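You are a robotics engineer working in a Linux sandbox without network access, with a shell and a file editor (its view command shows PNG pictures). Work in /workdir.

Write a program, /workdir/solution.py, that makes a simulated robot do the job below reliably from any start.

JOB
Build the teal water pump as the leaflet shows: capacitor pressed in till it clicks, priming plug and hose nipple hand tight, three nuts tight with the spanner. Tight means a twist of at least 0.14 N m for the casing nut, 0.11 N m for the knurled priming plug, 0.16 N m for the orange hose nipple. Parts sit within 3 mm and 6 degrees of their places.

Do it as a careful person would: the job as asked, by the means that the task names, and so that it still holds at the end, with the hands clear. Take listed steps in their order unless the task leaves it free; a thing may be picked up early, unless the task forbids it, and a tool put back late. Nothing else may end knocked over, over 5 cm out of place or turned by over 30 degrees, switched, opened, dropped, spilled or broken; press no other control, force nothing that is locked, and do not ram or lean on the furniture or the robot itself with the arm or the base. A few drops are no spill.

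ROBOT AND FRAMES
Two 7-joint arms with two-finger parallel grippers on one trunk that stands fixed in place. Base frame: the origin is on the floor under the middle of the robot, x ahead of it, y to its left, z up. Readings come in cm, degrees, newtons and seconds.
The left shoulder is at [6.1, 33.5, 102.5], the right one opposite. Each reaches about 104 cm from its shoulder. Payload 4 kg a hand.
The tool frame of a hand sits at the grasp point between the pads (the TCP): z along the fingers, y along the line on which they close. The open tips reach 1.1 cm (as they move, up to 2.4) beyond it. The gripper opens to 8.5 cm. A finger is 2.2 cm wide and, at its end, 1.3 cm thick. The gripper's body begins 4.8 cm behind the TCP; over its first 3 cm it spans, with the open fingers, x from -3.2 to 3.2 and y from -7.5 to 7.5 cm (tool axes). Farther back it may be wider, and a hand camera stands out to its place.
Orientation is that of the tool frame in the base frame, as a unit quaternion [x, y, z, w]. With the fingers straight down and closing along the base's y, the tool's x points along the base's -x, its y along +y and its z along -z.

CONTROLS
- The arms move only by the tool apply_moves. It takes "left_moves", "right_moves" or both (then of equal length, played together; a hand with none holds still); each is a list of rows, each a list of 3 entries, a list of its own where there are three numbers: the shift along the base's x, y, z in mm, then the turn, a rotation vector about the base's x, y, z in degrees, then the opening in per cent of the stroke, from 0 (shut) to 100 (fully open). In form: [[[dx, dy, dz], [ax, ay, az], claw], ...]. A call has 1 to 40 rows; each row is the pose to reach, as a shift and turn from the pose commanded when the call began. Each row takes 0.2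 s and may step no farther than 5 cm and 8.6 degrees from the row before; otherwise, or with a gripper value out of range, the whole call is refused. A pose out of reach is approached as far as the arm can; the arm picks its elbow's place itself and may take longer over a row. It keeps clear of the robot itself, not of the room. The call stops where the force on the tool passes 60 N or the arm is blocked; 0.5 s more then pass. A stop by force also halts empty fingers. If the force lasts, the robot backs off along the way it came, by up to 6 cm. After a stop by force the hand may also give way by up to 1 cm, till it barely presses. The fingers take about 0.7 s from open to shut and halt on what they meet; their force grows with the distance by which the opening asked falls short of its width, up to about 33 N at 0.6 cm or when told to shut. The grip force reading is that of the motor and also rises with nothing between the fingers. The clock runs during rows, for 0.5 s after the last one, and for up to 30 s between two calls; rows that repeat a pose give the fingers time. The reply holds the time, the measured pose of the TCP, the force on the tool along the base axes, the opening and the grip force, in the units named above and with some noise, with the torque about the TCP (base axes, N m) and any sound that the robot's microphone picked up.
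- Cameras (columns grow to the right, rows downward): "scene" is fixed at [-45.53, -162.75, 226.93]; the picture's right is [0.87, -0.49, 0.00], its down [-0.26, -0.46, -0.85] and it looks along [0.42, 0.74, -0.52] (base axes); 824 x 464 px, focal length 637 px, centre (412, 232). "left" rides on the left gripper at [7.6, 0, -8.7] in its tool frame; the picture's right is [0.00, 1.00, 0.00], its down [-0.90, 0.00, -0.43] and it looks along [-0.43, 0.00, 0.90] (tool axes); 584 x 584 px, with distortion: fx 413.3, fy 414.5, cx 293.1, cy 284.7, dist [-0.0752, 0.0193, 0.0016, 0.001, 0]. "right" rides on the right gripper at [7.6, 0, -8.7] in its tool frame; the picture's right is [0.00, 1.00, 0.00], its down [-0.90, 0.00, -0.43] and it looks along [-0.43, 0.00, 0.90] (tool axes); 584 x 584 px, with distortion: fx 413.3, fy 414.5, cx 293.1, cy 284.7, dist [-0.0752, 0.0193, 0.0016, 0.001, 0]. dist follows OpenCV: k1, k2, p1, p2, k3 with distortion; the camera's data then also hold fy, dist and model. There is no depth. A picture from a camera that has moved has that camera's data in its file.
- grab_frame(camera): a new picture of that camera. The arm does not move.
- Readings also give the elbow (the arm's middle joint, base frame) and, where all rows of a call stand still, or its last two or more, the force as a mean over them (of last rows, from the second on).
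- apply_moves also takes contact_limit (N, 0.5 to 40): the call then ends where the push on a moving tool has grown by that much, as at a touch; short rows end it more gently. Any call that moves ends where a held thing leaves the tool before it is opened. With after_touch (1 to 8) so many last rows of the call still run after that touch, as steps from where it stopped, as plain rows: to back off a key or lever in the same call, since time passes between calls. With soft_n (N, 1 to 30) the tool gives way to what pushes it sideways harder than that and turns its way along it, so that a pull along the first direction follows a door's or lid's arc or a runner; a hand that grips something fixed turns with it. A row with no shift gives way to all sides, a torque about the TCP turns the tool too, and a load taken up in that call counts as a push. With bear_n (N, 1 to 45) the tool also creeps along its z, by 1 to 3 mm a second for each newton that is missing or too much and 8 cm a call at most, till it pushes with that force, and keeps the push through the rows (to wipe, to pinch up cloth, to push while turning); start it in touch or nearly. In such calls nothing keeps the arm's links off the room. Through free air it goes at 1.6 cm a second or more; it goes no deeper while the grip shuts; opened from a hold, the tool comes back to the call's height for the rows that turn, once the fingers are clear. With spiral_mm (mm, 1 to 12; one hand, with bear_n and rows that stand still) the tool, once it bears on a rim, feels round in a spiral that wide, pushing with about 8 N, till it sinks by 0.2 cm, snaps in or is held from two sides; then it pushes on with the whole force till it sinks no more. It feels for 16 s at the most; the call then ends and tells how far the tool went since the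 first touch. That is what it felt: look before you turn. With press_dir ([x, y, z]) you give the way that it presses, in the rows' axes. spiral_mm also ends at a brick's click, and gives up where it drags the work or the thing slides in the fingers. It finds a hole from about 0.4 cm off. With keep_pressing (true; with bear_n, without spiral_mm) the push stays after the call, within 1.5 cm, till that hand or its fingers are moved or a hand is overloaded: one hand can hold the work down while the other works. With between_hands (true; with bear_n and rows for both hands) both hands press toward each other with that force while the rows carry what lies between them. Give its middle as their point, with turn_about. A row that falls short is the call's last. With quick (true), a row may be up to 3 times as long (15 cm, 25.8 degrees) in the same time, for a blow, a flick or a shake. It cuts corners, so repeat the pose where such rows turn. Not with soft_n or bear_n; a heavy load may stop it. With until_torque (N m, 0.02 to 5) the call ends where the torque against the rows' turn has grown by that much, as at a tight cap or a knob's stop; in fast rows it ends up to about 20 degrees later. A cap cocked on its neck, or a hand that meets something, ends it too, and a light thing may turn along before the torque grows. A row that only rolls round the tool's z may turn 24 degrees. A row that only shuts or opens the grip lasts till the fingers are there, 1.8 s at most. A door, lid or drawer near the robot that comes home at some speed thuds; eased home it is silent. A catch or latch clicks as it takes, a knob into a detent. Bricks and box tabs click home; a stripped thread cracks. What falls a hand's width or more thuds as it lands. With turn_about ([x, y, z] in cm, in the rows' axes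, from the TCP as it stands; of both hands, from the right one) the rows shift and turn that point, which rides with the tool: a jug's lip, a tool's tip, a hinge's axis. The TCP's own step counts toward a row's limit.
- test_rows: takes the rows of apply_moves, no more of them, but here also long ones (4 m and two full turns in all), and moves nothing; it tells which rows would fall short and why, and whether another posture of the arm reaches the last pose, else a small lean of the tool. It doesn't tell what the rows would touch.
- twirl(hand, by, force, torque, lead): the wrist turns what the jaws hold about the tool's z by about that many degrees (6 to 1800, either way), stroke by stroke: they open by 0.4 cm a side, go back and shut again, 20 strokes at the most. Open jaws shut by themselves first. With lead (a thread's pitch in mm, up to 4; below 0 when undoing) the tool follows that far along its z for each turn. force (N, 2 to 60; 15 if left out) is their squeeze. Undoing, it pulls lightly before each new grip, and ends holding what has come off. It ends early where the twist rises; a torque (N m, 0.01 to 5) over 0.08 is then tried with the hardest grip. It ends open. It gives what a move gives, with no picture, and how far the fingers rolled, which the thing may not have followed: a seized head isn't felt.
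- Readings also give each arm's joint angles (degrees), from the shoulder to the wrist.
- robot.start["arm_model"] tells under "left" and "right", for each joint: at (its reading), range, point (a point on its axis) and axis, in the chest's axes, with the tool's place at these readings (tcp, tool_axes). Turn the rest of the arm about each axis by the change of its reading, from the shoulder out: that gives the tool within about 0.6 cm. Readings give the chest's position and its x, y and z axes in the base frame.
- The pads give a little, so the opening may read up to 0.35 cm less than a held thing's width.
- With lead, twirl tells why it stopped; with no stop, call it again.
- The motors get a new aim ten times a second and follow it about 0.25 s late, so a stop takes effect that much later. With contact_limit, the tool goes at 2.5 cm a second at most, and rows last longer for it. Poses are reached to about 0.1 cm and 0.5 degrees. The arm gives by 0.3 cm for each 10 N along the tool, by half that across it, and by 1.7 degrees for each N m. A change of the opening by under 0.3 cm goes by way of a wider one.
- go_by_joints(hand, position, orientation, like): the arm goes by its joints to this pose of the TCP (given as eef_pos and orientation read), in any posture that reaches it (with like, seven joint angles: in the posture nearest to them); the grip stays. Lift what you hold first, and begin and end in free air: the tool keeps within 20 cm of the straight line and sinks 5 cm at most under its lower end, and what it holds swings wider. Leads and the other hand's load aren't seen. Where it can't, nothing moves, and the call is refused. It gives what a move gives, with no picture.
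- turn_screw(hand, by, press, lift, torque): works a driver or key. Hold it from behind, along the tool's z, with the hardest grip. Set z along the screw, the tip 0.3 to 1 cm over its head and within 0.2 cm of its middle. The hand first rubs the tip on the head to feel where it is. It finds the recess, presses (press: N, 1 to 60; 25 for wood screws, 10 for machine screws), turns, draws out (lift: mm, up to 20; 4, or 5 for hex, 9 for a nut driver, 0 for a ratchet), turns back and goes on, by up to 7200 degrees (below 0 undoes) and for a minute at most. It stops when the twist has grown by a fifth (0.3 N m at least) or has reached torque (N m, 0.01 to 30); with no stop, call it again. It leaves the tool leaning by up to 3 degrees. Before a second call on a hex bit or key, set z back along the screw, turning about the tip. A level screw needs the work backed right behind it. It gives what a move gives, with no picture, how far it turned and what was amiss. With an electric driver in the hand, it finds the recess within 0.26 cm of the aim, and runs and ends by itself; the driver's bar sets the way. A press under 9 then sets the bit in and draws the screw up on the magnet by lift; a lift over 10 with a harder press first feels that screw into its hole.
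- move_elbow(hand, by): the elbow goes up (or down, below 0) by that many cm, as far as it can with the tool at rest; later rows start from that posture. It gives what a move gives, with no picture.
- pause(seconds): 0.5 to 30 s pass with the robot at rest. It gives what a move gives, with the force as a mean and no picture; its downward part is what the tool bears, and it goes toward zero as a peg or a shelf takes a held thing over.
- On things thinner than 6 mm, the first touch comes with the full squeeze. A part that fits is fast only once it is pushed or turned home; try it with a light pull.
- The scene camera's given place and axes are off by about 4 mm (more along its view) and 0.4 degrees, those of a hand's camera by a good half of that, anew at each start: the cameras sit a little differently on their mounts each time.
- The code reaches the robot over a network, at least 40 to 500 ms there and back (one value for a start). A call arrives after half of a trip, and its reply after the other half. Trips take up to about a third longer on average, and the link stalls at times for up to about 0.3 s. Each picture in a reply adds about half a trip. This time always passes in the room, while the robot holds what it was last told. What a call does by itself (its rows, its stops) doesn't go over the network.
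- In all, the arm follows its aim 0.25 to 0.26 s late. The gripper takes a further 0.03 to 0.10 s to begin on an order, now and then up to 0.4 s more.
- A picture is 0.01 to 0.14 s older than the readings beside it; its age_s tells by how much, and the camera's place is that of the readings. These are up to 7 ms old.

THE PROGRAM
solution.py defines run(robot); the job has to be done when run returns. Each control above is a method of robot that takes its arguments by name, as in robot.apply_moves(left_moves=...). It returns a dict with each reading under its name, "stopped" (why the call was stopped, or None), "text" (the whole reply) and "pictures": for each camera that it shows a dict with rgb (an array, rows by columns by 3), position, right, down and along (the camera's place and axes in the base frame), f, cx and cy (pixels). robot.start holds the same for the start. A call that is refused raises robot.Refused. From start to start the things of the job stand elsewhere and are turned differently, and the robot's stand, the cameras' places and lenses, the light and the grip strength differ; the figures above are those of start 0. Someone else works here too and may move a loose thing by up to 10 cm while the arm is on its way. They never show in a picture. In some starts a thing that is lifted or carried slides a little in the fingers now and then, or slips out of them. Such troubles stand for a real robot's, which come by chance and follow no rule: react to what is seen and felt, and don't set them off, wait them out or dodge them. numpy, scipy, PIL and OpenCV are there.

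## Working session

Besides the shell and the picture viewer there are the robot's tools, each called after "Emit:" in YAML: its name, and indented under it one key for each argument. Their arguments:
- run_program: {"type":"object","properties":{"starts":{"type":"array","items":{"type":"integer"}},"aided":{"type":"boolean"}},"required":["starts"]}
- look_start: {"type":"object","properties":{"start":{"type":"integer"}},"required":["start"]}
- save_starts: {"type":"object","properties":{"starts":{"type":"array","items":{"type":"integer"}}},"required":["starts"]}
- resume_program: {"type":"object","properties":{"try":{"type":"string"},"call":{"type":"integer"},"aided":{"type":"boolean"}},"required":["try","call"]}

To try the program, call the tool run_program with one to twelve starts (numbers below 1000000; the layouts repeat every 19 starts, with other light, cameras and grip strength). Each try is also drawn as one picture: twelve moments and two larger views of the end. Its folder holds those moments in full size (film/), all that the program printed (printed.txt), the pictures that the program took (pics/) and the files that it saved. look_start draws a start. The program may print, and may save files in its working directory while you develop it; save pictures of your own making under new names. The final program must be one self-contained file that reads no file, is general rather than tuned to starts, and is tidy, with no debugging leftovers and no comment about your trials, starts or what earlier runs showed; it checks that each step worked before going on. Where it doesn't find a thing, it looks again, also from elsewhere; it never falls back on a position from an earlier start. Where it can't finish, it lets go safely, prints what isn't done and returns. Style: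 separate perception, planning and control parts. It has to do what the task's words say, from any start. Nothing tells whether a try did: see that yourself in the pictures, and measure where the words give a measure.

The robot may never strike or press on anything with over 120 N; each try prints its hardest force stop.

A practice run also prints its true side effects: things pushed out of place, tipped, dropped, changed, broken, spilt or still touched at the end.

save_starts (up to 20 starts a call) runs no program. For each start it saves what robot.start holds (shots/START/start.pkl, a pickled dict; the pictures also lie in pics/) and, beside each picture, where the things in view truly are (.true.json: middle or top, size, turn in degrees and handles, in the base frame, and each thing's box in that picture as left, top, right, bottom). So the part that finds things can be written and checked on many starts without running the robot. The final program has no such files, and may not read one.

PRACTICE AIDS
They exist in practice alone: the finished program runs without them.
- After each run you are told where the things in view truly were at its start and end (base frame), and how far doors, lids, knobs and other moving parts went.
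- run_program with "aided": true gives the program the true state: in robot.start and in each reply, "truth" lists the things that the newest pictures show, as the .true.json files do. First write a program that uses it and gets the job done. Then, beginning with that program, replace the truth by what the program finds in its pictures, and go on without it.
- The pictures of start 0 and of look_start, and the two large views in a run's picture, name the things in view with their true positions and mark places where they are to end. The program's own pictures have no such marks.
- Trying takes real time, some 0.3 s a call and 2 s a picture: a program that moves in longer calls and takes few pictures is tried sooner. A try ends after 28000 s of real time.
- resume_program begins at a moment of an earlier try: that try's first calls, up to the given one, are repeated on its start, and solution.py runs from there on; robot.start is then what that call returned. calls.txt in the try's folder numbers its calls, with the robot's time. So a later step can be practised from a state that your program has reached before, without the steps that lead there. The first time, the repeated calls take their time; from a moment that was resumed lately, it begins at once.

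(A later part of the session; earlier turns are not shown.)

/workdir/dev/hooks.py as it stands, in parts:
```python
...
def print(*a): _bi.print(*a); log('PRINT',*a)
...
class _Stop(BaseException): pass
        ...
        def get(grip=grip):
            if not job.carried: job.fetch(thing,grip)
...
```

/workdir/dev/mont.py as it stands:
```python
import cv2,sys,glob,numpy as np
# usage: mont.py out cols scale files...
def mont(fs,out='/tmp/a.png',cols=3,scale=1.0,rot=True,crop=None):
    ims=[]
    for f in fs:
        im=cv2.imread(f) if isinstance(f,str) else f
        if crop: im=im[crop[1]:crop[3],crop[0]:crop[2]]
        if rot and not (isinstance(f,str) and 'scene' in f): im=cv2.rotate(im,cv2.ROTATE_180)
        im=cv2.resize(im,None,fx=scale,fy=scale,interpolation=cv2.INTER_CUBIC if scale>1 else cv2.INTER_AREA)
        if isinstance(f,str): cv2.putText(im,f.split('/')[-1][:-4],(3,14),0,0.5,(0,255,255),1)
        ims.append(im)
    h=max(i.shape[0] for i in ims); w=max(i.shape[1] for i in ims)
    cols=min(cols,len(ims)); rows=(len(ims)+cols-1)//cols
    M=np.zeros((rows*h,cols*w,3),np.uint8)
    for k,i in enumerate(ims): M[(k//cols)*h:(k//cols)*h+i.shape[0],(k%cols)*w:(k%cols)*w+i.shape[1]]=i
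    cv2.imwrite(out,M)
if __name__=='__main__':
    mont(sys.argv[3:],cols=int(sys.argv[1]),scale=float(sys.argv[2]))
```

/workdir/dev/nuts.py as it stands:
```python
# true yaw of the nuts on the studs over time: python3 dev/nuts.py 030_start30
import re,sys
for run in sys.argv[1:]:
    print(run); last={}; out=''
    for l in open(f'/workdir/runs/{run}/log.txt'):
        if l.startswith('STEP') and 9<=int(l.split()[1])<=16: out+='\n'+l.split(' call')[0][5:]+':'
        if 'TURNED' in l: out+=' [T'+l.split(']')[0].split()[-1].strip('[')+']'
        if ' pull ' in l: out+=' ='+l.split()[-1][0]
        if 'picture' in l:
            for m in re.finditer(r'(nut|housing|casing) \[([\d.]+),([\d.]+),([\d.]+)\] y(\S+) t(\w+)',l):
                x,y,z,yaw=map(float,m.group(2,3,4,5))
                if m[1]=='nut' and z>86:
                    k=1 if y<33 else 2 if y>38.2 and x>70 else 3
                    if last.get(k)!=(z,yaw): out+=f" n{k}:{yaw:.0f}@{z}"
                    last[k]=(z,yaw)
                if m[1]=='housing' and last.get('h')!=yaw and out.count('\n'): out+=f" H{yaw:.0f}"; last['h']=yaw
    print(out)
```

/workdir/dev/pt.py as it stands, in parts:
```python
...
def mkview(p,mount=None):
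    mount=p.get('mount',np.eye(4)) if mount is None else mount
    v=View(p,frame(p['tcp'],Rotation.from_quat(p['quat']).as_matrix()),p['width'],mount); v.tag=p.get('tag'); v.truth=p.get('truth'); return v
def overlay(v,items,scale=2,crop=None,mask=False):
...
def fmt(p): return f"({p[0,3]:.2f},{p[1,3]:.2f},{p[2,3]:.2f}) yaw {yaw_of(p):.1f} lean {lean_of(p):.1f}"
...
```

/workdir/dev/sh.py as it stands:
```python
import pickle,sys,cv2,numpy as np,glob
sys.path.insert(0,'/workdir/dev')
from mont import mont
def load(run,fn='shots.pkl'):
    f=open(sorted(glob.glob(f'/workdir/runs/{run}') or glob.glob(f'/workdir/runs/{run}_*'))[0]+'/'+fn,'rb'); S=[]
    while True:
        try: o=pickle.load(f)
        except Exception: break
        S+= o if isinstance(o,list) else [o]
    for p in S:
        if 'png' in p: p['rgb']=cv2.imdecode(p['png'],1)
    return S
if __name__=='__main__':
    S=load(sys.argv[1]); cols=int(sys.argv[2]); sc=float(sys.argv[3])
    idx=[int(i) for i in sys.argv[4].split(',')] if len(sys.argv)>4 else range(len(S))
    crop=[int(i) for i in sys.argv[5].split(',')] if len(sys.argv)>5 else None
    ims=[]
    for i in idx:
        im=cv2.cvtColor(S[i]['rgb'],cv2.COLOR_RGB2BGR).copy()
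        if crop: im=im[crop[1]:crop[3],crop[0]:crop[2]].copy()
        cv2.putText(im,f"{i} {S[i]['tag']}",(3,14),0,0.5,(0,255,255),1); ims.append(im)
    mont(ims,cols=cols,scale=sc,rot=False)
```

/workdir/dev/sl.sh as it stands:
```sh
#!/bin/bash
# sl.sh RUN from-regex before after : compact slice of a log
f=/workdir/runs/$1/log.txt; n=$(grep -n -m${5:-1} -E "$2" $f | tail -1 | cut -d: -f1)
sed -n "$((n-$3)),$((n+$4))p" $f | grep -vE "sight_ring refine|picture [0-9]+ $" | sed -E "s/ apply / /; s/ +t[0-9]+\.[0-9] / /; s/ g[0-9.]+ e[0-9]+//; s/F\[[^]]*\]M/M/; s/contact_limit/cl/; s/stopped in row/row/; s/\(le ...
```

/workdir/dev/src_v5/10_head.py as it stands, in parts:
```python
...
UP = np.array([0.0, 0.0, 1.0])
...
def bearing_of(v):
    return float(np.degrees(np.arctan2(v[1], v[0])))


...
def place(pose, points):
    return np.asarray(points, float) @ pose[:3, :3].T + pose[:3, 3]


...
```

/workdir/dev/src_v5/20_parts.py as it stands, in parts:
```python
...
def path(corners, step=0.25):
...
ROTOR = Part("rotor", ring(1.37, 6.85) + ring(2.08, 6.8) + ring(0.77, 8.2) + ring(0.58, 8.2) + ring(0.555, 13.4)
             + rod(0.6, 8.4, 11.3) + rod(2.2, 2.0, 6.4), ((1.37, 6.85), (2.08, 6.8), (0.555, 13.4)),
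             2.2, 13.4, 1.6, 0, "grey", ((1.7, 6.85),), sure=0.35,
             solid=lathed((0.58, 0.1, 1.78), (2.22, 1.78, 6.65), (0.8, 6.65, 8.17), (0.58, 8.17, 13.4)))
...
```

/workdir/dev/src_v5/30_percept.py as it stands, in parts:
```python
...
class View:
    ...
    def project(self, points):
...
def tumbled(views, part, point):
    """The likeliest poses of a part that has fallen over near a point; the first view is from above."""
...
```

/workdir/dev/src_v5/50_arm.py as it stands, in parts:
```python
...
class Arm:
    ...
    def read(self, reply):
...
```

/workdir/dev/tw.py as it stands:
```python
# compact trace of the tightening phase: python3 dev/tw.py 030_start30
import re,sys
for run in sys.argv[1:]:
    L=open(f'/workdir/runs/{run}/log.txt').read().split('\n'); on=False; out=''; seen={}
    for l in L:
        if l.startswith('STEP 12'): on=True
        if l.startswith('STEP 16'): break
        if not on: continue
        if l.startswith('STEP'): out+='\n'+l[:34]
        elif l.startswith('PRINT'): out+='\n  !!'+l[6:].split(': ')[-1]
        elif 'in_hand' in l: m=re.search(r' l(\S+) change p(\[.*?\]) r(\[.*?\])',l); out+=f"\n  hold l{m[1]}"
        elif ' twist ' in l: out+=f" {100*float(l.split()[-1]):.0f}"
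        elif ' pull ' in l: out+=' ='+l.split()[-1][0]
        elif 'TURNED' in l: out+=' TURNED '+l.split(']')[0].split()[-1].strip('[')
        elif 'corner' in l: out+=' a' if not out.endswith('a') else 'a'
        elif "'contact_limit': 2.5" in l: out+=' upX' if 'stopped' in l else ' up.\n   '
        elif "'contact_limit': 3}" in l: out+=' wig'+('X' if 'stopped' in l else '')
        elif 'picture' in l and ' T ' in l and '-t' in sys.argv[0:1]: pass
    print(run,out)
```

View /tmp/a.png

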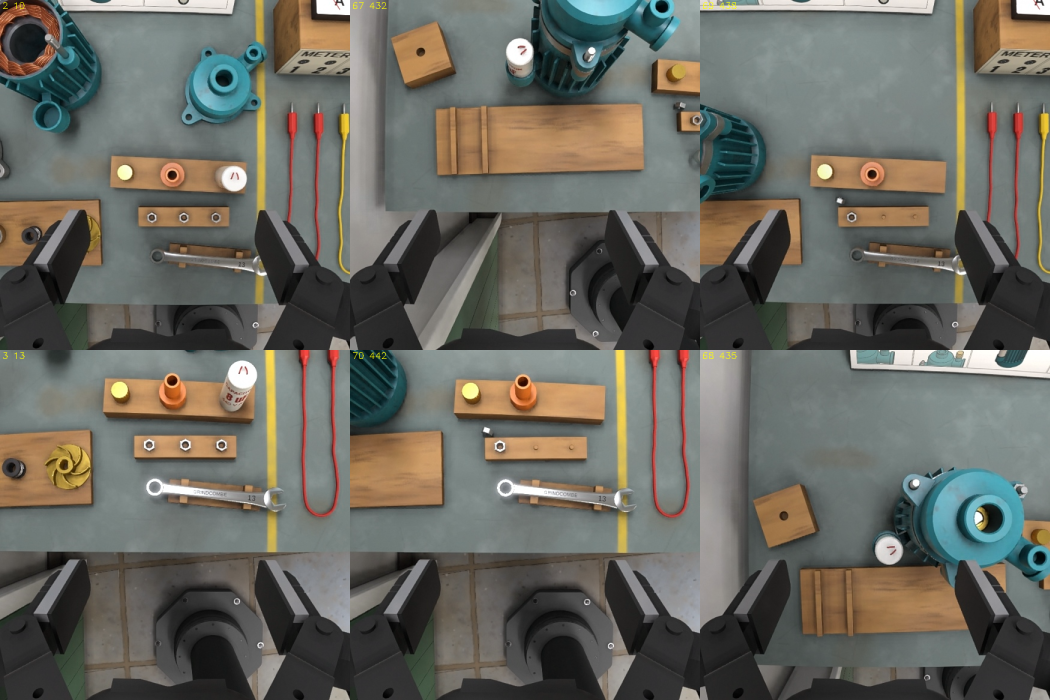

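```bash
cd /workdir; cat > /tmp/r5.py <<'E'
exec(open('dev/pt.py').read())
S=load('030_start5'); vs=[mkview(S[i]) for i in (57,58,59)]
t=time.time(); fits=tumbled(vs,ROTOR,np.array([64.4,23.5,74.0])); print(time.time()-t)
for p,s in fits: print(fmt(p),np.round(place(p,UP*6.7),1),round(bearing_of(p[:3,2])),round(s,2))
p=max(fits,key=lambda f:f[1])[0]
mont([overlay(v,[(ROTOR.solid,p)],1) for v in vs],cols=3,scale=0.7,rot=False)
E
python3 /tmp/r5.py; W=200 dev/sl.sh 030_start27 "PRINT.*ring sticks" 42 8
```

```text
20.27562165260315
(61.08,28.38,82.62) yaw -0.0 lean 179.5 [61.1 28.4 75.9] 7 0.15
(67.89,25.86,77.65) yaw -51.6 lean 99.9 [62.7 21.8 76.5] -142 0.21
(67.06,26.64,81.64) yaw -46.0 lean 120.1 [62.9 22.6 78.3] -136 0.13
(66.69,27.16,79.43) yaw -42.6 lean 107.9 [62.4 22.5 77.4] -133 0.16
(59.74,14.93,79.32) yaw 138.5 lean 117.5 [63.7 19.4 76.2] 48 0.13
(59.72,15.91,82.16) yaw 143.0 lean 121.1 [63.2 20.5 78.7] 53 0.13
(58.47,16.62,83.01) yaw 129.7 lean 122.2 [62.8 20.2 79.4] 40 0.16
(66.08,27.43,81.00) yaw -37.9 lean 118.0 [62.4 22.8 77.9] -128 0.15
(67.84,25.91,76.46) yaw -52.5 lean 93.8 [62.5 21.8 76. ] -142 0.26
(59.07,15.20,78.94) yaw 134.2 lean 114.7 [63.4 19.4 76.1] 44 0.13
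(58.27,16.59,80.92) yaw 126.4 lean 119.0 [63.  20.1 77.7] 37 0.12
 t0.115
#857 [4] [0.8,1.8,0.0] r1.5 c0 -> [57.87,39.61,89.65] y-23.5 l0.5 M[-2.56,0.98,0.91] T[-0.09,-0.04,0.13] w1.37  t0.139
#858 [4] [0.8,1.8,0.0] r1.5 c0 -> [57.94,39.8,89.61] y-25.0 l0.5 M[-1.2,-0.33,-0.31] T[-0.06,0.02,0.06] w1.37  t0.121
#859 [4] [0.9,1.8,0.0] r1.5 c0 -> [58.04,39.99,89.63] y-26.8 l0.5 M[-0.47,-0.58,-0.5] T[-0.1,0.03,0.13] w1.37  t0.185
#860 [4] [0.9,1.7,0.0] r1.5 c0 -> [58.14,40.16,89.61] y-28.1 l0.5 M[-0.66,-0.35,-0.4] T[-0.13,0.02,0.07] w1.37  t0.117
#861 [4] [1.0,1.7,0.0] r1.5 c0 -> [58.22,40.35,89.6] y-29.8 l0.3 M[-0.56,-0.81,-0.44] T[-0.06,0.03,0.1] w1.37  t0.174
#862 [4] [1.0,1.7,0.0] r1.5 c0 -> [58.33,40.52,89.62] y-31.3 l0.6 M[-0.83,-1.89,-1.86] T[-0.11,0.11,0.05] w1.37  t0.204
#863 [4] [1.0,1.7,0.0] r1.5 c0 -> [58.43,40.7,89.59] y-32.9 l0.5 M[-1.03,-2.47,-1.24] T[-0.18,0.06,0.01] w1.37  t0.208
#864 [4] [1.1,1.6,0.0] r1.5 c0 -> [58.55,40.87,89.62] y-34.3 l0.7 M[0.65,-2.31,-2.67] T[-0.07,0.1,0.08] w1.37  t0.195
#865 [4] [1.1,1.6,0.0] r1.5 c0 -> [58.65,41.0,89.64] y-35.6 l0.8 M[-2.39,-0.95,-1.82] T[-0.06,0.07,0.14] w1.37  t0.303
#866 pause -> [58.66,41.0,89.65] y-35.6 l0.8 M[-2.63,-0.94,-2.21] T[-0.01,0.06,0.1] w1.37  t0.273
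#867 [4] [-3.1,-4.7,0.0] r4.3 c0 -> [58.41,40.59,89.73] y-31.7 l0.7 M[-2.05,1.53,-0.86] T[0.02,-0.02,0.04] w1.37 
    pull True
#868 [4] [-0.6,0.5,-0.0] r0.0 c0 -> [58.35,40.57,89.61] y-31.8 l0.5 M[1.1,0.08,-0.19] T[-0.04,-0.07,0.03] w1.37  f13.59
#869 [12] [0.0,0.0,15.9] r0.0 c0 {'cl': 2.5} -> [58.35,40.59,90.07] y-31.8 l0.6 F[1.1,-0.6,0.3] T[-0.01,-0.02,0.02] w1.37 row 5 : the force on the tool changed by as much as was asked; CMD=LINE,as far
#870 [1] [-0.0,-0.0,-1.0] r0.0 c0 -> [58.36,40.59,89.93] y-31.8 l0.7 F[0.4,0.0,-1.2] T[-0.02,-0.02,0.04] w1.37 
#871 [4] [-1.3,-2.3,0.0] r2.0 c0 -> [58.24,40.37,89.9] y-29.5 l0.6 M[-0.29,-0.97,-0.88] T[0.01,0.0,-0.06] w1.37  f13.86
#872 [10] [0.0,0.0,13.2] r0.0 c0 {'cl': 2.5} -> [58.24,40.35,89.98] y-29.5 l0.6 F[-0.1,0.1,0.4] T[-0.01,-0.02,-0.01] w1.37 row 3 : the force on the tool changed by as much as was asked; CMD=LINE,as fa
#873 [1] [-0.0,-0.0,-1.0] r0.0 c0 -> [58.23,40.32,89.82] y-29.4 l0.7 F[0.8,-0.2,-0.7] T[-0.01,-0.03,0.03] w1.37 
#874 [4] [-1.3,-2.3,0.0] r2.0 c0 -> [58.12,40.14,89.86] y-27.7 l0.8 M[0.96,0.03,-1.7] T[0.06,0.06,-0.05] w1.37  f13.80
#875 [11] [0.0,0.0,13.8] r0.0 c0 {'cl': 2.5} -> [58.14,40.13,89.98] y-27.7 l0.6 F[-0.7,-0.4,0.4] T[-0.03,0.0,-0.06] w1.37 row 3 : the force on the tool changed by as much as was asked; CMD=LINE,as far
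#876 [1] [-0.0,-0.0,-1.0] r0.0 c0 -> [58.1,40.13,89.88] y-27.5 l0.2 F[-0.6,1.9,2.5] T[-0.08,-0.17,-0.01] w1.37 
#877 [4] [-1.2,-2.4,0.0] r2.0 c0 -> [57.98,39.86,89.8] y-25.3 l0.2 M[1.05,2.34,1.02] T[0.0,-0.14,0.03] w1.37 
#878 [4] [0.3,0.7,0.0] r0.0 c0 -> [57.98,39.87,89.8] y-25.4 l0.2 M[2.69,1.07,-0.22] T[-0.01,-0.07,0.05] w1.37 
#879 [4] [0.8,0.3,-0.0] r0.0 c0 -> [58.0,39.91,89.8] y-25.7 l0.3 M[-0.3,-0.34,0.67] T[-0.08,-0.05,-0.14] w1.37  f13.80
#880 [11] [0.0,0.0,13.8] r0.0 c0 {'cl': 2.5} -> [58.03,39.92,89.84] y-25.8 l0.6 F[-0.7,-0.7,-0.5] T[-0.02,-0.01,-0.09] w1.37 row 3 : the force on the tool changed by as much as was asked; CMD=LINE,as 
#881 [1] [-0.0,-0.0,-1.0] r0.0 c0 -> [58.02,39.91,89.79] y-25.7 l0.5 F[-1.6,-1.7,1.5] T[-0.09,0.0,-0.19] w1.37 
#882 [4] [-1.1,-2.4,0.0] r2.0 c0 -> [57.9,39.67,89.76] y-23.5 l0.5 M[-1.05,-0.23,0.34] T[0.0,-0.07,-0.15] w1.37 
PRINT tightening nut 3: the ring sticks on the nut
#883 [3] [0.0,0.0,40.0] r0.0 c0 -> [57.81,39.61,92.47] y-23.4 l1.8 F[3.5,-1.1,-19.5] T[0.1,0.21,-0.04] w1.37 
#884 [2] [0.0,0.0,44.4] r0.0 c0 -> [57.85,39.7,97.59] y-23.4 l1.5 F[2.6,-2.4,-17.9] T[-0.03,0.15,-0.02] w1.37 
#885 go_by -> [56.32,4.9,96.93] y87.8 l0.8 F[0.6,0.2,-0.2] T[0.0,0.0,-0.02] w1.37 
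#886 [34] [0.0,0.0,-165.4] r0.0 c0 {'cl': 12} -> [56.4,4.66,80.64] y87.8 l0.7 F[-0.6,-1.4,4.5] T[0.28,0.0,0.03] w1.37 
#888 picture 100 T housing [70.4,23.9,81.4] y-134.0 t86; rotor [72.4,22.5,80.2] y-134.0 t86; bearing [73.8,21.1,80.4] y-134.0 t86; shield [74.3,21.0,79.5] y-134.0 t86; gasket [74.3,20.6,80.5] y-134.0 
    check_hold in_hand spanner (56.70,11.73,75.90) y-92.3 l0.2 change p[ 0.44 -0.01 -2.71] r[ 0.  -0.2  0.2] s0.28
#889 [4] [0.1,4.2,8.9] r0.3 c0 -> [56.45,5.25,81.24] y87.8 l0.9 M[-0.13,0.29,-0.62] T[0.03,0.01,0.03] w1.37 
#890 [4] [-0.7,0.3,0.1] r0.0 c0 -> [56.36,5.28,81.32] y87.8 l0.9 M[0.05,-0.04,-0.6] T[-0.01,0.01,-0.01] w1.37 
```

View /tmp/a.png

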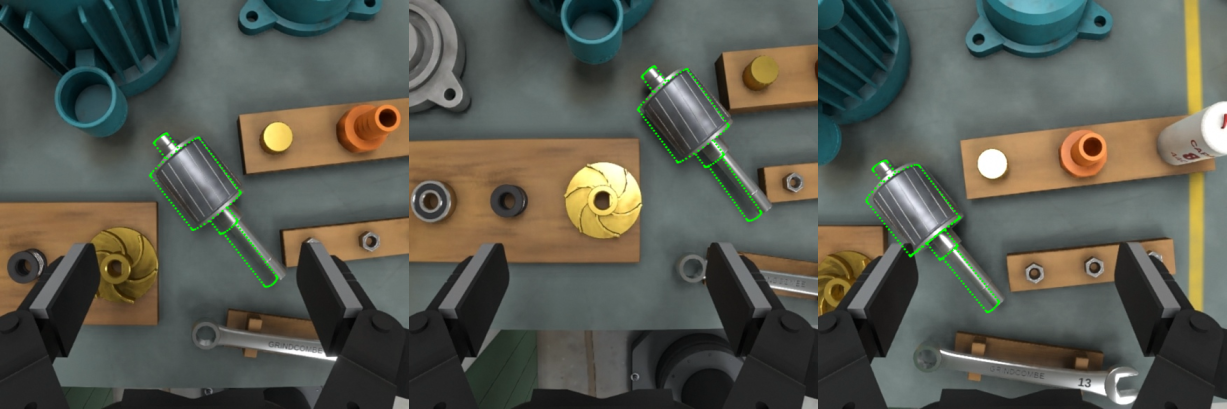

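```bash
cd /workdir; for r in 030_start19 030_start25 030_start26 030_start27 030_start30 030_start33 030_start35; do python3 dev/tw.py $r | grep -oE "up[X.]" | tr -d '\n' | sed 's/up//g'; echo " $r"; done; W=200 dev/sl.sh 030_start25 "PRINT.*ring sticks" 24 3; python3 dev/tw.py 030_start26 | cut -c1-150 | head -50
```

```text
X........ 030_start19
..........XXXX... 030_start25
......... 030_start26
.......XXXX 030_start27
...... 030_start30
........ 030_start33
....X.........X...X.... 030_start35

#964 pause -> [57.88,33.41,88.66] y21.8 l0.6 M[2.96,-1.7,0.43] T[0.01,0.04,0.03] w1.34  t0.234
#965 [4] [2.1,-5.3,0.0] r4.2 c0 -> [58.06,33.02,88.68] y25.7 l0.8 M[1.92,1.51,0.59] T[0.05,0.0,-0.12] w1.34 
    pull True
#966 [4] [0.6,0.5,0.0] r0.0 c0 -> [58.06,33.01,88.68] y25.7 l0.8 M[0.76,0.71,0.51] T[0.05,0.02,-0.14] w1.34  f13.83
#967 [11] [0.0,0.0,13.5] r0.0 c0 {'cl': 2.5} -> [58.07,32.98,88.79] y25.8 l1.0 F[-0.1,0.3,0.1] T[0.05,-0.07,0.0] w1.34 row 3 : the force on the tool changed by as much as was asked; CMD=LINE,as far al
#968 [1] [-0.0,-0.0,-1.0] r0.0 c0 -> [58.06,32.98,88.74] y25.8 l0.7 F[-1.0,-0.4,2.6] T[0.1,-0.09,-0.06] w1.34 
#969 [4] [1.1,-2.5,0.0] r2.0 c0 -> [58.16,32.75,88.69] y27.7 l0.6 M[-1.84,1.7,2.44] T[0.04,-0.07,-0.03] w1.34 
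#970 [4] [-0.6,0.5,0.0] r0.0 c0 -> [58.16,32.74,88.67] y27.8 l0.5 M[0.61,2.91,2.14] T[0.13,-0.09,-0.01] w1.34 
#971 [4] [0.2,0.9,0.0] r0.0 c0 -> [58.14,32.79,88.69] y27.4 l0.6 M[0.44,-1.05,0.58] T[0.0,-0.06,-0.17] w1.34  f13.87
#972 [10] [0.0,0.0,13.1] r0.0 c0 {'cl': 2.5} -> [58.16,32.8,88.79] y27.4 l0.9 F[-0.8,-1.5,0.0] T[0.08,-0.03,-0.05] w1.34 row 3 : the force on the tool changed by as much as was asked; CMD=LINE,as far 
#973 [1] [-0.0,-0.0,-1.0] r0.0 c0 -> [58.17,32.77,88.75] y27.7 l0.8 F[-1.0,-0.7,1.2] T[0.05,-0.1,-0.07] w1.34 
#974 [4] [1.2,-2.4,0.0] r2.0 c0 -> [58.28,32.58,88.72] y29.5 l0.8 M[-0.24,0.22,1.91] T[0.05,-0.06,-0.2] w1.34  f13.87
#975 [10] [0.0,0.0,13.1] r0.0 c0 {'cl': 2.5} -> [58.29,32.57,88.76] y29.5 l0.9 F[0.1,-0.2,0.2] T[0.0,0.02,-0.06] w1.34 row 3 : the force on the tool changed by as much as was asked; CMD=LINE,as far al
#976 [1] [-0.0,-0.0,-1.0] r0.0 c0 -> [58.3,32.55,88.76] y29.8 l0.9 F[-1.2,-1.8,0.0] T[0.02,-0.02,-0.18] w1.34 
#977 [4] [1.3,-2.4,0.0] r2.0 c0 -> [58.38,32.38,88.77] y31.4 l1.0 M[-2.04,-1.8,0.54] T[0.05,0.0,-0.26] w1.34 
#978 [4] [-0.6,-0.5,0.0] r0.0 c0 -> [58.41,32.34,88.76] y31.7 l1.0 M[-0.02,-1.15,-0.39] T[0.0,0.05,-0.17] w1.34  f13.88
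#979 [10] [0.0,0.0,13.0] r0.0 c0 {'cl': 2.5} -> [58.41,32.33,88.77] y31.8 l0.9 F[0.5,-0.1,0.4] T[0.01,-0.07,-0.14] w1.34 row 3 : the force on the tool changed by as much as was asked; CMD=LINE,as far 
#980 [1] [-0.0,-0.0,-1.0] r0.0 c0 -> [58.41,32.33,88.77] y31.7 l0.9 F[2.4,0.1,-1.1] T[0.0,0.02,-0.19] w1.34 
#981 [4] [1.4,-2.4,0.0] r2.0 c0 -> [58.56,32.07,88.79] y33.8 l0.9 M[2.24,1.2,0.09] T[0.09,-0.05,-0.19] w1.34 
PRINT going over the nuts again: the ring sticks on the nut
#982 [3] [0.0,0.0,40.0] r0.0 c0 -> [58.53,32.02,92.72] y34.1 l0.9 F[0.6,0.6,-0.3] T[-0.01,0.01,-0.02] w1.34 
#983 [2] [3.0,-2.1,42.1] r2.5 c0 -> [58.72,31.94,97.13] y36.4 l1.0 F[0.0,-0.1,-0.9] T[0.02,-0.02,0.0] w1.34 
#984 go_by -> [53.42,17.32,96.88] y85.7 l2.2 F[-0.1,-0.5,-1.3] T[0.0,-0.04,0.0] w1.34 
030_start26 
STEP 12 tightening nut 1 call 522 
  hold l0.8
  hold l1.1 aa 1 -0 4 -0 -1 2 5 =F up.
   
  hold l1.2 aa -1 -0 2 -2 4 -2 5 3 -4 4 2 2 9 3 2 12 4 8 7 7 4 12 =F up.
   
  hold l1.2 aaa wig wigX -2 -2 7 10 16 9 15 14 21 17 14 15 13 8 23 17 22 20 23 22 26 29 26 =T up.
    TURNED 127.5
STEP 13 tightening nut 2 call 647 
  hold l2.8 aaa -2 1 1 6 4 3 -3 5 2 4 4 1 8 11 8 8 8 10 7 15 =F up.
   
  hold l3.6 aa 8 18 14 23 19 17 17 16 20 20 25 22 24 19 23 16 31 30 =T up.
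    TURNED 85.5
STEP 14 tightening nut 3 call 729 
  hold l0.1 aa -3 7 9 3 4 17 10 8 11 20 16 18 =F up.
   
  hold l0.4 aaa wig wig -3 16 16 18 14 20 20 32 21 =T up.
    TURNED 43.5
STEP 15 going over the nuts again 
  hold l0.2 aa wig -0 2 36 30 =T up.
    TURNED 9.0
  hold l0.8 a -1 8 31 28 =T up.
    TURNED 9.0
```

```bash
cd /workdir; for r in runs/029_start* runs/030_start{19,23,25,26,27,30,33,35}; do echo -n "$r "; grep -m3 "tighten spanner_sweep" $r/log.txt | awk '{printf "%s %s %s %s | ",$3,$4,$5,$6}'; grep "overview refine\|find_pump refine" $r/log.txt | tail -1 | awk '{print $3,$4}'; done; python3 dev/tw.py 030_start35 | cut -c1-150 | head -40
```

```text
runs/029_start1 [ -77.5 -141.5]  | [170.5 100.5]   | [-145.5 -215.5]   | (70.31,36.50,74.04) y-62.6
runs/029_start10 runs/029_start12 runs/029_start13 [ -79.6 -143.6]  | [168. 98.]   | [-144. -214.]   | (70.59,34.81,74.07) y-63.6
runs/029_start15 runs/029_start2 runs/029_start3 [ -77.6 -147.6]  | [164.4 94.4]   | [-145.6 -215.6]   | (70.02,35.52,74.09) y-91.2
runs/029_start4 [ -74.8 -144.8]  | [167.2 97.2]   | [167.2 97.2]   | (69.24,35.86,74.03) y-54.5
runs/029_start5 runs/029_start6 [ -79.8 -143.8]  | [168.2 98.2]   | [-145.8 -215.8]   | (70.64,35.88,74.04) y-65.5
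runs/029_start7 [ -80.7 -144.7]  | [167.3 97.3]   | [-144.7 -214.7]   | (70.40,35.92,74.07) y-64.2
runs/029_start9 runs/030_start19 [ -76.2 -146.2]  | [165.8 95.8]   | [-144.2 -214.2]   | (70.00,35.58,74.04) y-70.6
runs/030_start23 (70.42,35.71,74.05) y-63.1
runs/030_start25 [ -79.5 -143.5]  | [168.5 98.5]   | [-145.5 -215.5]   | (70.64,35.75,74.00) y-64.6
runs/030_start26 [ -77.9 -143.9]  | [168.1 98.1]   | [-145.9 -215.9]   | (70.55,35.64,73.98) y-91.8
runs/030_start27 [ -75.2 -145.2]  | [166.8 96.8]   | [166.8 96.8]   | (70.27,36.01,74.03) y-65.2
runs/030_start30 [ -81. -143.]  | [169. 99.]   | [-145. -215.]   | (70.59,35.64,74.02) y-69.2
runs/030_start33 [ -78.3 -144.3]  | [167.7 97.7]   | [-144.3 -214.3]   | (70.43,35.33,74.07) y-65.0
runs/030_start35 [ -81.2 -141.2]  | [ -81.2 -141.2]  | [ -81.2 -141.2]  | (70.54,35.50,74.04) y-62.1
030_start35 
STEP 12 tightening nut 1 call 535 
  hold l0.1
  hold l0.7 aaa 2 3 3 8 7 7 6 3 6 6 =F up.
   
  hold l1.3 aa -1 8 =F up.
   
  hold l1.3 aaaaa -2 4 =F up.
   
  hold l1.5 aa wigX 2 =F up.
   
  hold l2.1 aaa -1 6 =F upX up.
   
  hold l1.8 aaa -3 -0 =F up.
   
  hold l2.0 aaaa -0 5 =F up.
   
  hold l2.3 aaa wigX -5 4 =F up.
   
  hold l3.1 aa -4 =F up.
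   
  hold l3.8
  !!the spanner has shifted in the fingers
  hold l0.4
  hold l0.1
  hold l1.2 aaaaaa wig wigX 3 =F up.
   
  hold l1.8 aa wigX wig up.
   
  hold l2.9 aa 3 =F up.
   
  hold l3.7
  !!the spanner has shifted in the fingers
  hold l0.4
  hold l0.1
  hold l1.1 aaa wig -2 20 6 3 5 17 8 10 21 14 21 18 11 19 13 16 15 20 20 18 26 23 24 32 20 =T up.
    TURNED 121.5
STEP 13 tightening nut 2 call 931 
  hold l0.8 aaa -0 3 5 5 =F upX up.
   
```

```bash
cd /workdir; python3 dev/nuts.py 030_start25 030_start26 030_start30 030_start33 030_start19| cut -c1-330; for r in 25 26 30 33 19 27 35; do echo -n "$r: "; grep -o "STROKES [0-9]*" runs/030_start$r/log.txt | tr '\n' ' '; grep -oE "casing \[[0-9.]+,[0-9.]+,(89|90)\.[0-9]\]" runs/030_start$r/log.txt | sed -E 's/.*,//' | uniq | tr '\n' ' '; echo; done
```

```text
030_start25

9 running down nut 1: n3:-90@101.6 n1:-153@91.7
10 running down nut 2: n1:177@87.9 n2:-33@91.5
11 running down nut 3: H-154 n3:-91@101.6 n2:-42@87.9 n3:-94@91.6
12 tightening nut 1: n1:178@87.9 =T [T9.0]
13 tightening nut 2: n3:-95@87.9 =T [T22.5]
14 tightening nut 3: n3:-96@87.9 =F H-155 n3:-121@87.9 =T [T42.0]
15 going over the nuts again: n1:175@87.9 n3:-126@87.9 n2:-59@87.9 n3:-125@87.9 n2:-58@87.9 =F =T [T57.0] n3:-126@87.9 =T [T12.0] =F n3:-125@87.9 =T n3:-117@87.9 =T [T76.5] n1:174@87.9 =T [T6.0] n3:-123@87.9 n2:-65@87.9 =T [T10.5]
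16 putting the spanner back: n1:173@87.9
030_start26

9 running down nut 1: n3:-90@101.6 n1:-154@91.6
10 running down nut 2: n1:-157@87.9 n2:-34@91.7
11 running down nut 3: n2:-55@87.9 n1:-156@87.9 n3:-94@91.7
12 tightening nut 1: =F n3:-160@87.9 n1:-171@87.9 =F n1:128@87.9 =T [T127.5]
13 tightening nut 2: =F n2:-108@87.9 =T [T85.5]
14 tightening nut 3: H-154 =F n3:178@87.9 =T [T43.5]
15 going over the nuts again: n1:94@87.9 =T [T9.0] n3:169@87.9 n2:-133@87.9 =T [T9.0]
16 putting the spanner back: n2:-136@87.9 n1:93@87.9 H178 n3:142@87.9 n2:-163@87.9 n1:66@87.9
030_start30

9 running down nut 1: n3:-91@101.6 n1:-153@91.6
10 running down nut 2: H-153 n1:177@87.9 n3:-90@101.7 n2:-33@91.7
11 running down nut 3: n1:178@87.9 n2:-62@87.9 n3:-90@101.6 n3:-93@91.7
12 tightening nut 1: n3:-97@87.9 =T [T6.0]
13 tightening nut 2: n1:177@87.9 =T [T6.0]
14 tightening nut 3: n2:-64@87.9 =F n3:-120@87.9 =T [T37.5]
15 going over the nuts again: n3:-123@87.9 =T [T6.0] n1:176@87.9 =T [T7.5]
16 putting the spanner back: n2:-67@87.9 H-175 n1:154@87.9 n2:-89@87.9 n3:-145@87.9
030_start33

9 running down nut 1: n3:-90@101.6 n1:-154@91.6
10 running down nut 2: n1:162@87.9 n2:-35@91.7
11 running down nut 3: n1:164@87.9 n2:-45@87.9 n3:-94@91.7
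12 tightening nut 1: H-154 n3:-149@87.9 n1:165@87.9 =F n1:129@87.9 =T [T82.5]
13 tightening nut 2: n3:-151@87.9 n1:92@87.9 =F n2:-109@87.9 =T [T100.5]
14 tightening nut 3: n2:-134@87.9 =F n3:-179@87.9 =T [T58.5]
15 going over the nuts again: H-155 n3:164@87.9 =T [T9.0] n3:163@87.9 n1:90@87.9 =T [T6.0]
16 putting the spanner back: n2:-135@87.9 n2:-134@87.9
030_start19

9 running down nut 1: n3:-89@101.7 n1:-154@91.7
10 running down nut 2: H-156 n3:-90@101.6 n1:158@87.9 n2:-36@91.7
11 running down nut 3: n3:-90@101.8 n2:41@87.9 n1:162@87.9 n3:-97@91.9
12 tightening nut 1: n1:170@87.9 =F n3:-151@87.9 n1:126@87.9 =T [T72.0]
13 tightening nut 2: H-157 n3:-153@87.9 n2:75@87.9 =F n2:7@87.9 =F H-158 n2:-53@87.9 =T [T154.5]
14 tightening nut 3: =T [T9.0]
15 going over the nuts again: H-159 n1:109@87.9 =T [T9.0] H-160 n3:-155@87.9 n2:-69@87.9 =T [T4.5]
16 putting the spanner back: n2:-71@87.9 n1:108@87.9 H-161
25: STROKES 37 STROKES 37 STROKES 36 89.7] 
26: STROKES 37 STROKES 37 STROKES 37 89.7] 89.6] 
30: STROKES 37 STROKES 37 STROKES 36 89.7] 
33: STROKES 37 STROKES 37 STROKES 37 89.7] 89.6] 
19: STROKES 38 STROKES 35 STROKES 37 89.7] 
27: STROKES 37 STROKES 36 STROKES 36 89.7] 
35: STROKES 38 STROKES 37 STROKES 36 89.7] 89.6] 
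```

```bash
cd /workdir; for n in 1 2 3; do W=150 dev/sl.sh 030_start30 "STROKES" 9 5 $n | cut -c1-140; done
```

```text
#382 [6] [5.3,2.8,0.4] r60.0 c11 {'quick': True} -> [73.71,30.23,90.13] y-32.5 l0.3 M[-0.2,0.08,0.14] T[-0.01,0.02,-0.01] w1.3 
#383 [8] [-5.3,-2.8,-0.4] r60.0 c11 {'until_torque': 0.06} -> [73.14,29.93,90.1] y-92.8 l0.2 F[-2.1,-2.1,0.6] T[-0.02,0.02,0.01] w1.3 
#384 [6] [5.3,2.8,0.4] r60.0 c11 {'quick': True} -> [73.7,30.23,90.18] y-32.3 l0.3 M[-0.65,-1.12,0.28] T[-0.01,0.03,0.06] w1.3 
#385 [8] [-5.3,-2.8,-0.4] r60.0 c11 {'until_torque': 0.06} -> [73.13,29.93,90.15] y-92.3 l0.1 F[-1.7,-2.2,0.8] T[-0.05,0.01,-0.01] w1.3 
#386 [6] [5.3,2.8,0.4] r60.0 c11 {'quick': True} -> [73.66,30.25,90.16] y-32.4 l0.3 M[-0.47,-0.2,-0.45] T[-0.05,0.02,-0.02] w1.3 
#387 [8] [-5.3,-2.8,-0.4] r60.0 c11 {'until_torque': 0.06} -> [73.37,30.02,90.13] y-68.1 l0.3 F[0.3,-0.7,0.9] T[-0.01,-0.06,0.0] w1.3 row 7 
#388 [2] [0.0,0.0,0.0] r0.0 c19 -> [73.37,30.01,90.12] y-68.1 l0.3 M[-0.15,-0.01,-0.22] T[0.02,0.0,0.01] w1.64 
#389 [2] [0.0,0.0,0.0] r0.0 c11 -> [73.37,30.02,90.13] y-68.1 l0.3 M[0.07,-0.02,-0.06] T[0.03,-0.01,-0.01] w1.29 
#390 [7] [-2.2,-0.4,0.1] r24.4 c11 {'until_torque': 0.06} -> [73.34,30.0,90.13] y-72.0 l0.4 F[-0.1,0.5,-0.2] T[-0.04,-0.02,-0.04] w1.29 row 
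    run_down STROKES 37
#391 [7] [3.3,2.4,0.0] r39.5 c11 -> [73.69,30.27,90.14] y-32.4 l0.5 F[-1.2,0.0,0.4] T[-0.06,0.08,0.0] w1.29 
#392 [2] [0.0,0.0,0.0] r0.0 c22 -> [73.69,30.26,90.14] y-32.4 l0.5 M[0.04,-0.01,-0.03] T[-0.01,0.01,-0.02] w1.97 
#393 [3] [0.0,0.0,40.0] r0.0 c22 -> [73.68,30.26,94.16] y-32.4 l0.5 F[-0.4,-0.1,-0.8] T[0.0,0.0,-0.02] w1.97 
STEP 10 running down nut 2 call 393 real 1671 cpu 92
    fetch choose_grasp (np.float64(0.32355965204476433), 0.0)

#449 [2] [0.0,0.0,0.0] r0.0 c19 -> [74.19,40.57,90.16] y27.0 l0.1 M[0.05,-0.01,0.12] T[0.01,-0.03,0.03] w1.61 
#450 [2] [0.0,0.0,0.0] r0.0 c11 -> [74.19,40.57,90.16] y27.0 l0.2 M[-0.13,0.12,0.2] T[0.03,-0.03,-0.04] w1.28 
#451 [6] [-5.4,3.6,0.1] r60.0 c11 {'quick': True} -> [73.68,40.95,90.16] y86.9 l0.4 M[0.35,0.64,-0.19] T[0.05,-0.05,0.04] w1.28 
#452 [8] [5.0,-3.3,-0.4] r60.0 c11 {'until_torque': 0.06} -> [74.22,40.59,90.14] y27.1 l0.4 F[1.9,0.5,-0.3] T[0.06,-0.03,0.03] w1.31 
#453 [6] [-5.0,3.3,0.4] r60.0 c11 {'quick': True} -> [73.68,40.82,90.23] y87.2 l0.3 M[-0.03,-0.78,0.47] T[0.0,0.0,0.05] w1.31 
#454 [8] [5.0,-3.3,-0.4] r60.0 c11 {'until_torque': 0.06} -> [73.68,40.9,90.22] y86.6 l0.3 F[-0.3,0.7,1.4] T[-0.05,-0.03,0.13] w1.31 row 2 :
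#455 [2] [0.0,0.0,0.0] r0.0 c19 -> [73.64,40.8,90.22] y86.6 l0.3 M[0.09,0.04,0.16] T[-0.01,-0.01,-0.01] w1.54 
#456 [2] [0.0,0.0,0.0] r0.0 c11 -> [73.67,40.82,90.25] y86.8 l0.3 M[-0.08,-0.65,-0.01] T[-0.05,-0.01,0.09] w1.35 
#457 [15] [4.8,-3.0,-0.8] r59.6 c11 {'until_torque': 0.06} -> [73.67,40.83,90.24] y86.5 l0.3 F[0.4,-1.0,-0.7] T[0.02,0.01,0.06] w1.35 row 2 
    run_down STROKES 37
#458 [1] [-0.0,0.0,0.0] r0.5 c11 -> [73.67,40.83,90.24] y87.1 l0.2 F[1.0,-0.3,-0.2] T[-0.07,0.0,0.02] w1.35 
#459 [2] [0.0,0.0,0.0] r0.0 c22 -> [73.66,40.83,90.24] y87.1 l0.2 M[-0.27,0.07,-0.2] T[0.01,0.02,-0.03] w1.96 
#460 [11] [4.1,-2.9,0.0] r60.0 c22 -> [74.08,40.53,90.25] y26.6 l0.5 F[-0.1,0.6,0.3] T[0.01,0.02,-0.03] w1.96 
#461 [2] [0.0,0.0,0.0] r0.0 c11 -> [74.09,40.51,90.24] y26.7 l0.4 M[0.13,-0.06,0.25] T[-0.05,0.0,0.04] w1.32 
#462 [8] [-2.8,2.6,0.0] r44.5 c11 -> [73.82,40.84,90.26] y71.7 l0.2 F[0.4,1.6,0.5] T[0.02,-0.05,0.11] w1.46 

#515 [6] [-0.3,-6.0,0.4] r60.0 c11 {'quick': True} -> [64.46,35.57,90.21] y27.1 l0.0 M[-0.29,0.11,0.01] T[0.0,0.03,0.03] w1.26 
#516 [8] [0.3,6.0,-0.4] r60.0 c11 {'until_torque': 0.06} -> [64.5,36.14,90.2] y-33.2 l0.1 F[-0.2,-1.4,3.9] T[0.05,-0.04,-0.01] w1.26 
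#517 [6] [-0.3,-6.0,0.4] r60.0 c11 {'quick': True} -> [64.49,35.59,90.15] y26.9 l0.4 M[1.65,-0.48,0.19] T[-0.03,-0.06,-0.03] w1.26 
#518 [8] [0.3,6.0,-0.4] r60.0 c11 {'until_torque': 0.06} -> [64.52,36.12,90.13] y-33.2 l0.2 F[2.3,-2.1,0.3] T[-0.06,-0.07,0.04] w1.26 
#519 [6] [-0.3,-6.0,0.4] r60.0 c11 {'quick': True} -> [64.5,35.58,90.13] y27.2 l0.2 M[-0.17,0.23,0.32] T[0.01,0.03,-0.02] w1.34 
#520 [8] [0.3,6.0,-0.4] r60.0 c11 {'until_torque': 0.06} -> [64.41,35.88,90.14] y-5.8 l0.3 F[-0.5,-0.6,0.4] T[0.0,-0.07,0.0] w1.27 row 6 : t
#521 [2] [0.0,0.0,0.0] r0.0 c19 -> [64.41,35.88,90.14] y-5.8 l0.3 M[-0.19,0.15,0.08] T[0.03,0.0,0.0] w1.67 
#522 [2] [0.0,0.0,0.0] r0.0 c11 -> [64.41,35.88,90.14] y-5.8 l0.3 M[0.06,0.19,-0.07] T[0.04,0.01,0.0] w1.26 
#523 [7] [0.7,3.1,-0.0] r27.2 c11 {'until_torque': 0.06} -> [64.41,35.89,90.14] y-6.8 l0.3 F[0.8,-0.8,1.4] T[-0.02,0.01,-0.02] w1.26 row 2 :
    run_down STROKES 36
#524 [2] [0.0,0.0,0.0] r0.0 c22 -> [64.41,35.88,90.14] y-6.8 l0.3 M[-0.07,-0.27,-0.13] T[-0.02,0.01,0.02] w1.93 
#525 [3] [0.0,0.0,40.0] r0.0 c22 -> [64.42,35.91,94.12] y-6.7 l0.3 F[0.1,0.2,0.0] T[0.0,0.01,0.01] w1.93 
STEP 12 tightening nut 1 call 525 real 2848 cpu 102
    fetch choose_grasp (np.float64(87.75443068370515), 0.0)
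#526 [2] [0.0,0.0,0.0] r0.0 c28 -> [64.42,35.91,94.1] y-6.8 l0.3 M[-0.12,0.05,0.27] T[0.01,0.0,0.01] w2.42 
```

```bash
cd /workdir; python3 - <<'E'
import json,glob
for k in range(19):
    seen={}
    for f in glob.glob(f'shots/{k}/pics/*.true.json'):
        d=json.load(open(f)); d=d['things'] if isinstance(d,dict) else d
        for t in d: seen[t['name']]=t
    if k==0: print(list(seen))
    print(k,[(n.split()[-1],t['centre'],t.get('size')) for n,t in seen.items() if any(w in n for w in ('meter','leaflet','box','tester'))])
E
cat dev/cases.py | head -60
```

```text
['teal pump housing', 'pump rotor', 'pump bearing', 'end shield', 'red gasket', 'shaft seal', 'brass impeller', 'teal pump casing', 'pump capacitor', 'casing nut', 'knurled priming plug', 'orange hose nipple', 'pump parts board', 'spanner']
0 []
1 []
2 []
3 []
4 []
5 []
6 []
7 []
8 []
9 []
10 []
11 []
12 []
13 []
14 []
15 []
16 []
17 []
18 []
exec(open('/workdir/dev/pt.py').read())
import re
PN=dict(capacitor=CAPACITOR,rotor=ROTOR,plug=PLUG,nipple=NIPPLE,nut=NUT,impeller=IMPELLER,bearing=BEARING,seal=SEAL,shield=SHIELD,gasket=GASKET,spanner=SPANNER,casing=CASING)
def cases(names,starts=(0,2,3,5,7,9,12,13,15,16,17)):
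    for k in starts:
        S=load(f'028_start{k}'); m=S[-1]['mount']
        for l in open(f'/workdir/runs/028_start{k}/log.txt'):
            g=re.search(r'DROP (\w+) .* now (\[.*?\]) yaw (\S+) tilt (\d+) .* pic (\d+)',l)
            if g and g[1] in names:
                i=int(g[5]); c=np.array(eval(g[2]))
                V=[mkview(p,m) for p in S[i:i+3] if p['width']>8 and p['tcp'][2]>87]
                V=[v for v in V if sample(v.clear,v.project(c[None]))[0,0]>.5]
                if V: yield k,i,PN[g[1]],c,int(g[4]),V,S
```

```bash
cd /workdir; python3 - <<'E'
import sys; sys.path.insert(0,'dev')
import cv2,glob
from mont import mont
ims=[]
for k in (0,1,2,3,4,5,6,7,8,9,10,11):
    f=glob.glob(f'shots/{k}/pics/*scene.png')[0]; im=cv2.imread(f); ims.append(im[90:330,330:690])
mont(ims,cols=4,scale=0.9,rot=False)
E
grep -h -o "[a-z ]*meter[^;]*" runs/03*/log.txt | sort | uniq -c | sort -rn | head
```

```text
(no output)
```

View /tmp/a.png

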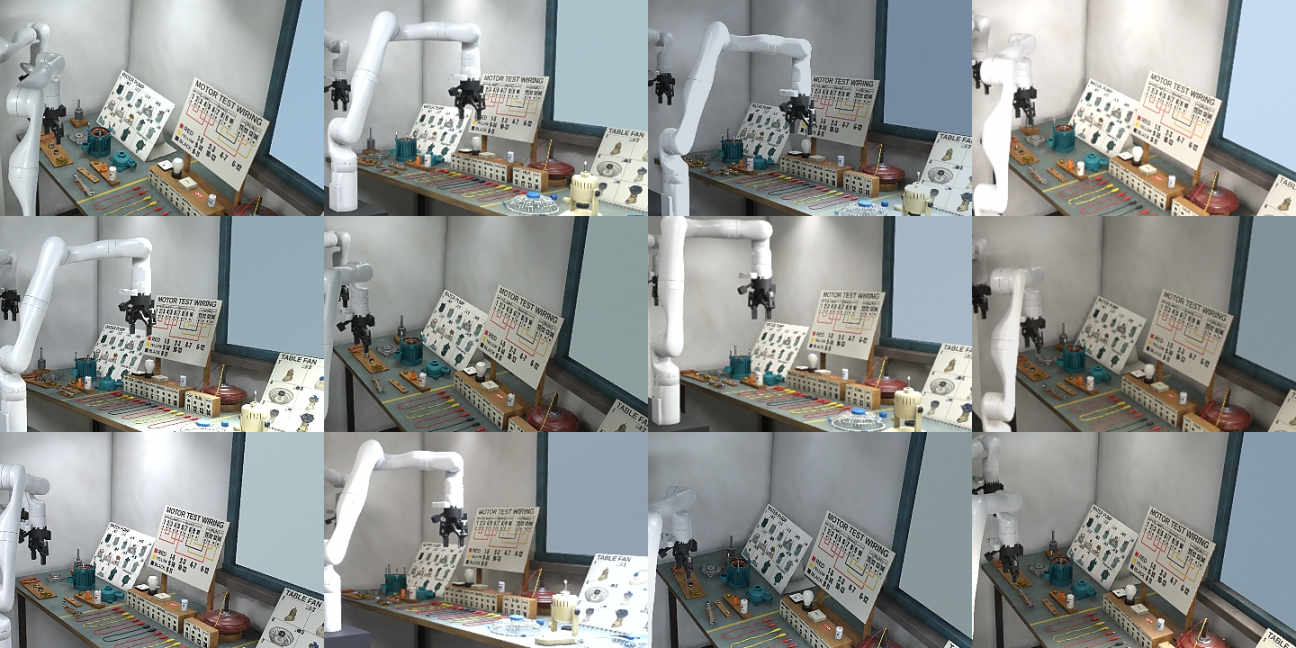

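```bash
cd /workdir; cat > /tmp/m.py <<'E'
exec(open('dev/pt.py').read())
ims=[]
for run in ('030_start23','030_start26','030_start30','030_start9'):
    S=load(run); m=S[-1]['mount']; v=mkview(S[2],m)
    im=cv2.cvtColor(v.rgb,cv2.COLOR_RGB2BGR).copy()
    for a,b in [((81,1.5,74),(81,-12,74)),((81,1.5,74),(92,1.5,74)),((81,1.5,74),(81,1.5,81)),((81,1.5,81),(81,-12,81)),((81,1.5,81),(92,1.5,81))]:
        p=v.project(np.array([a,b],float)).round().astype(int); cv2.line(im,tuple(p[0]),tuple(p[1]),(0,255,0),1)
    ims.append(im[:260,300:])
mont(ims,cols=4,scale=1,rot=False)
E
python3 /tmp/m.py
```

```text
(no output)
```

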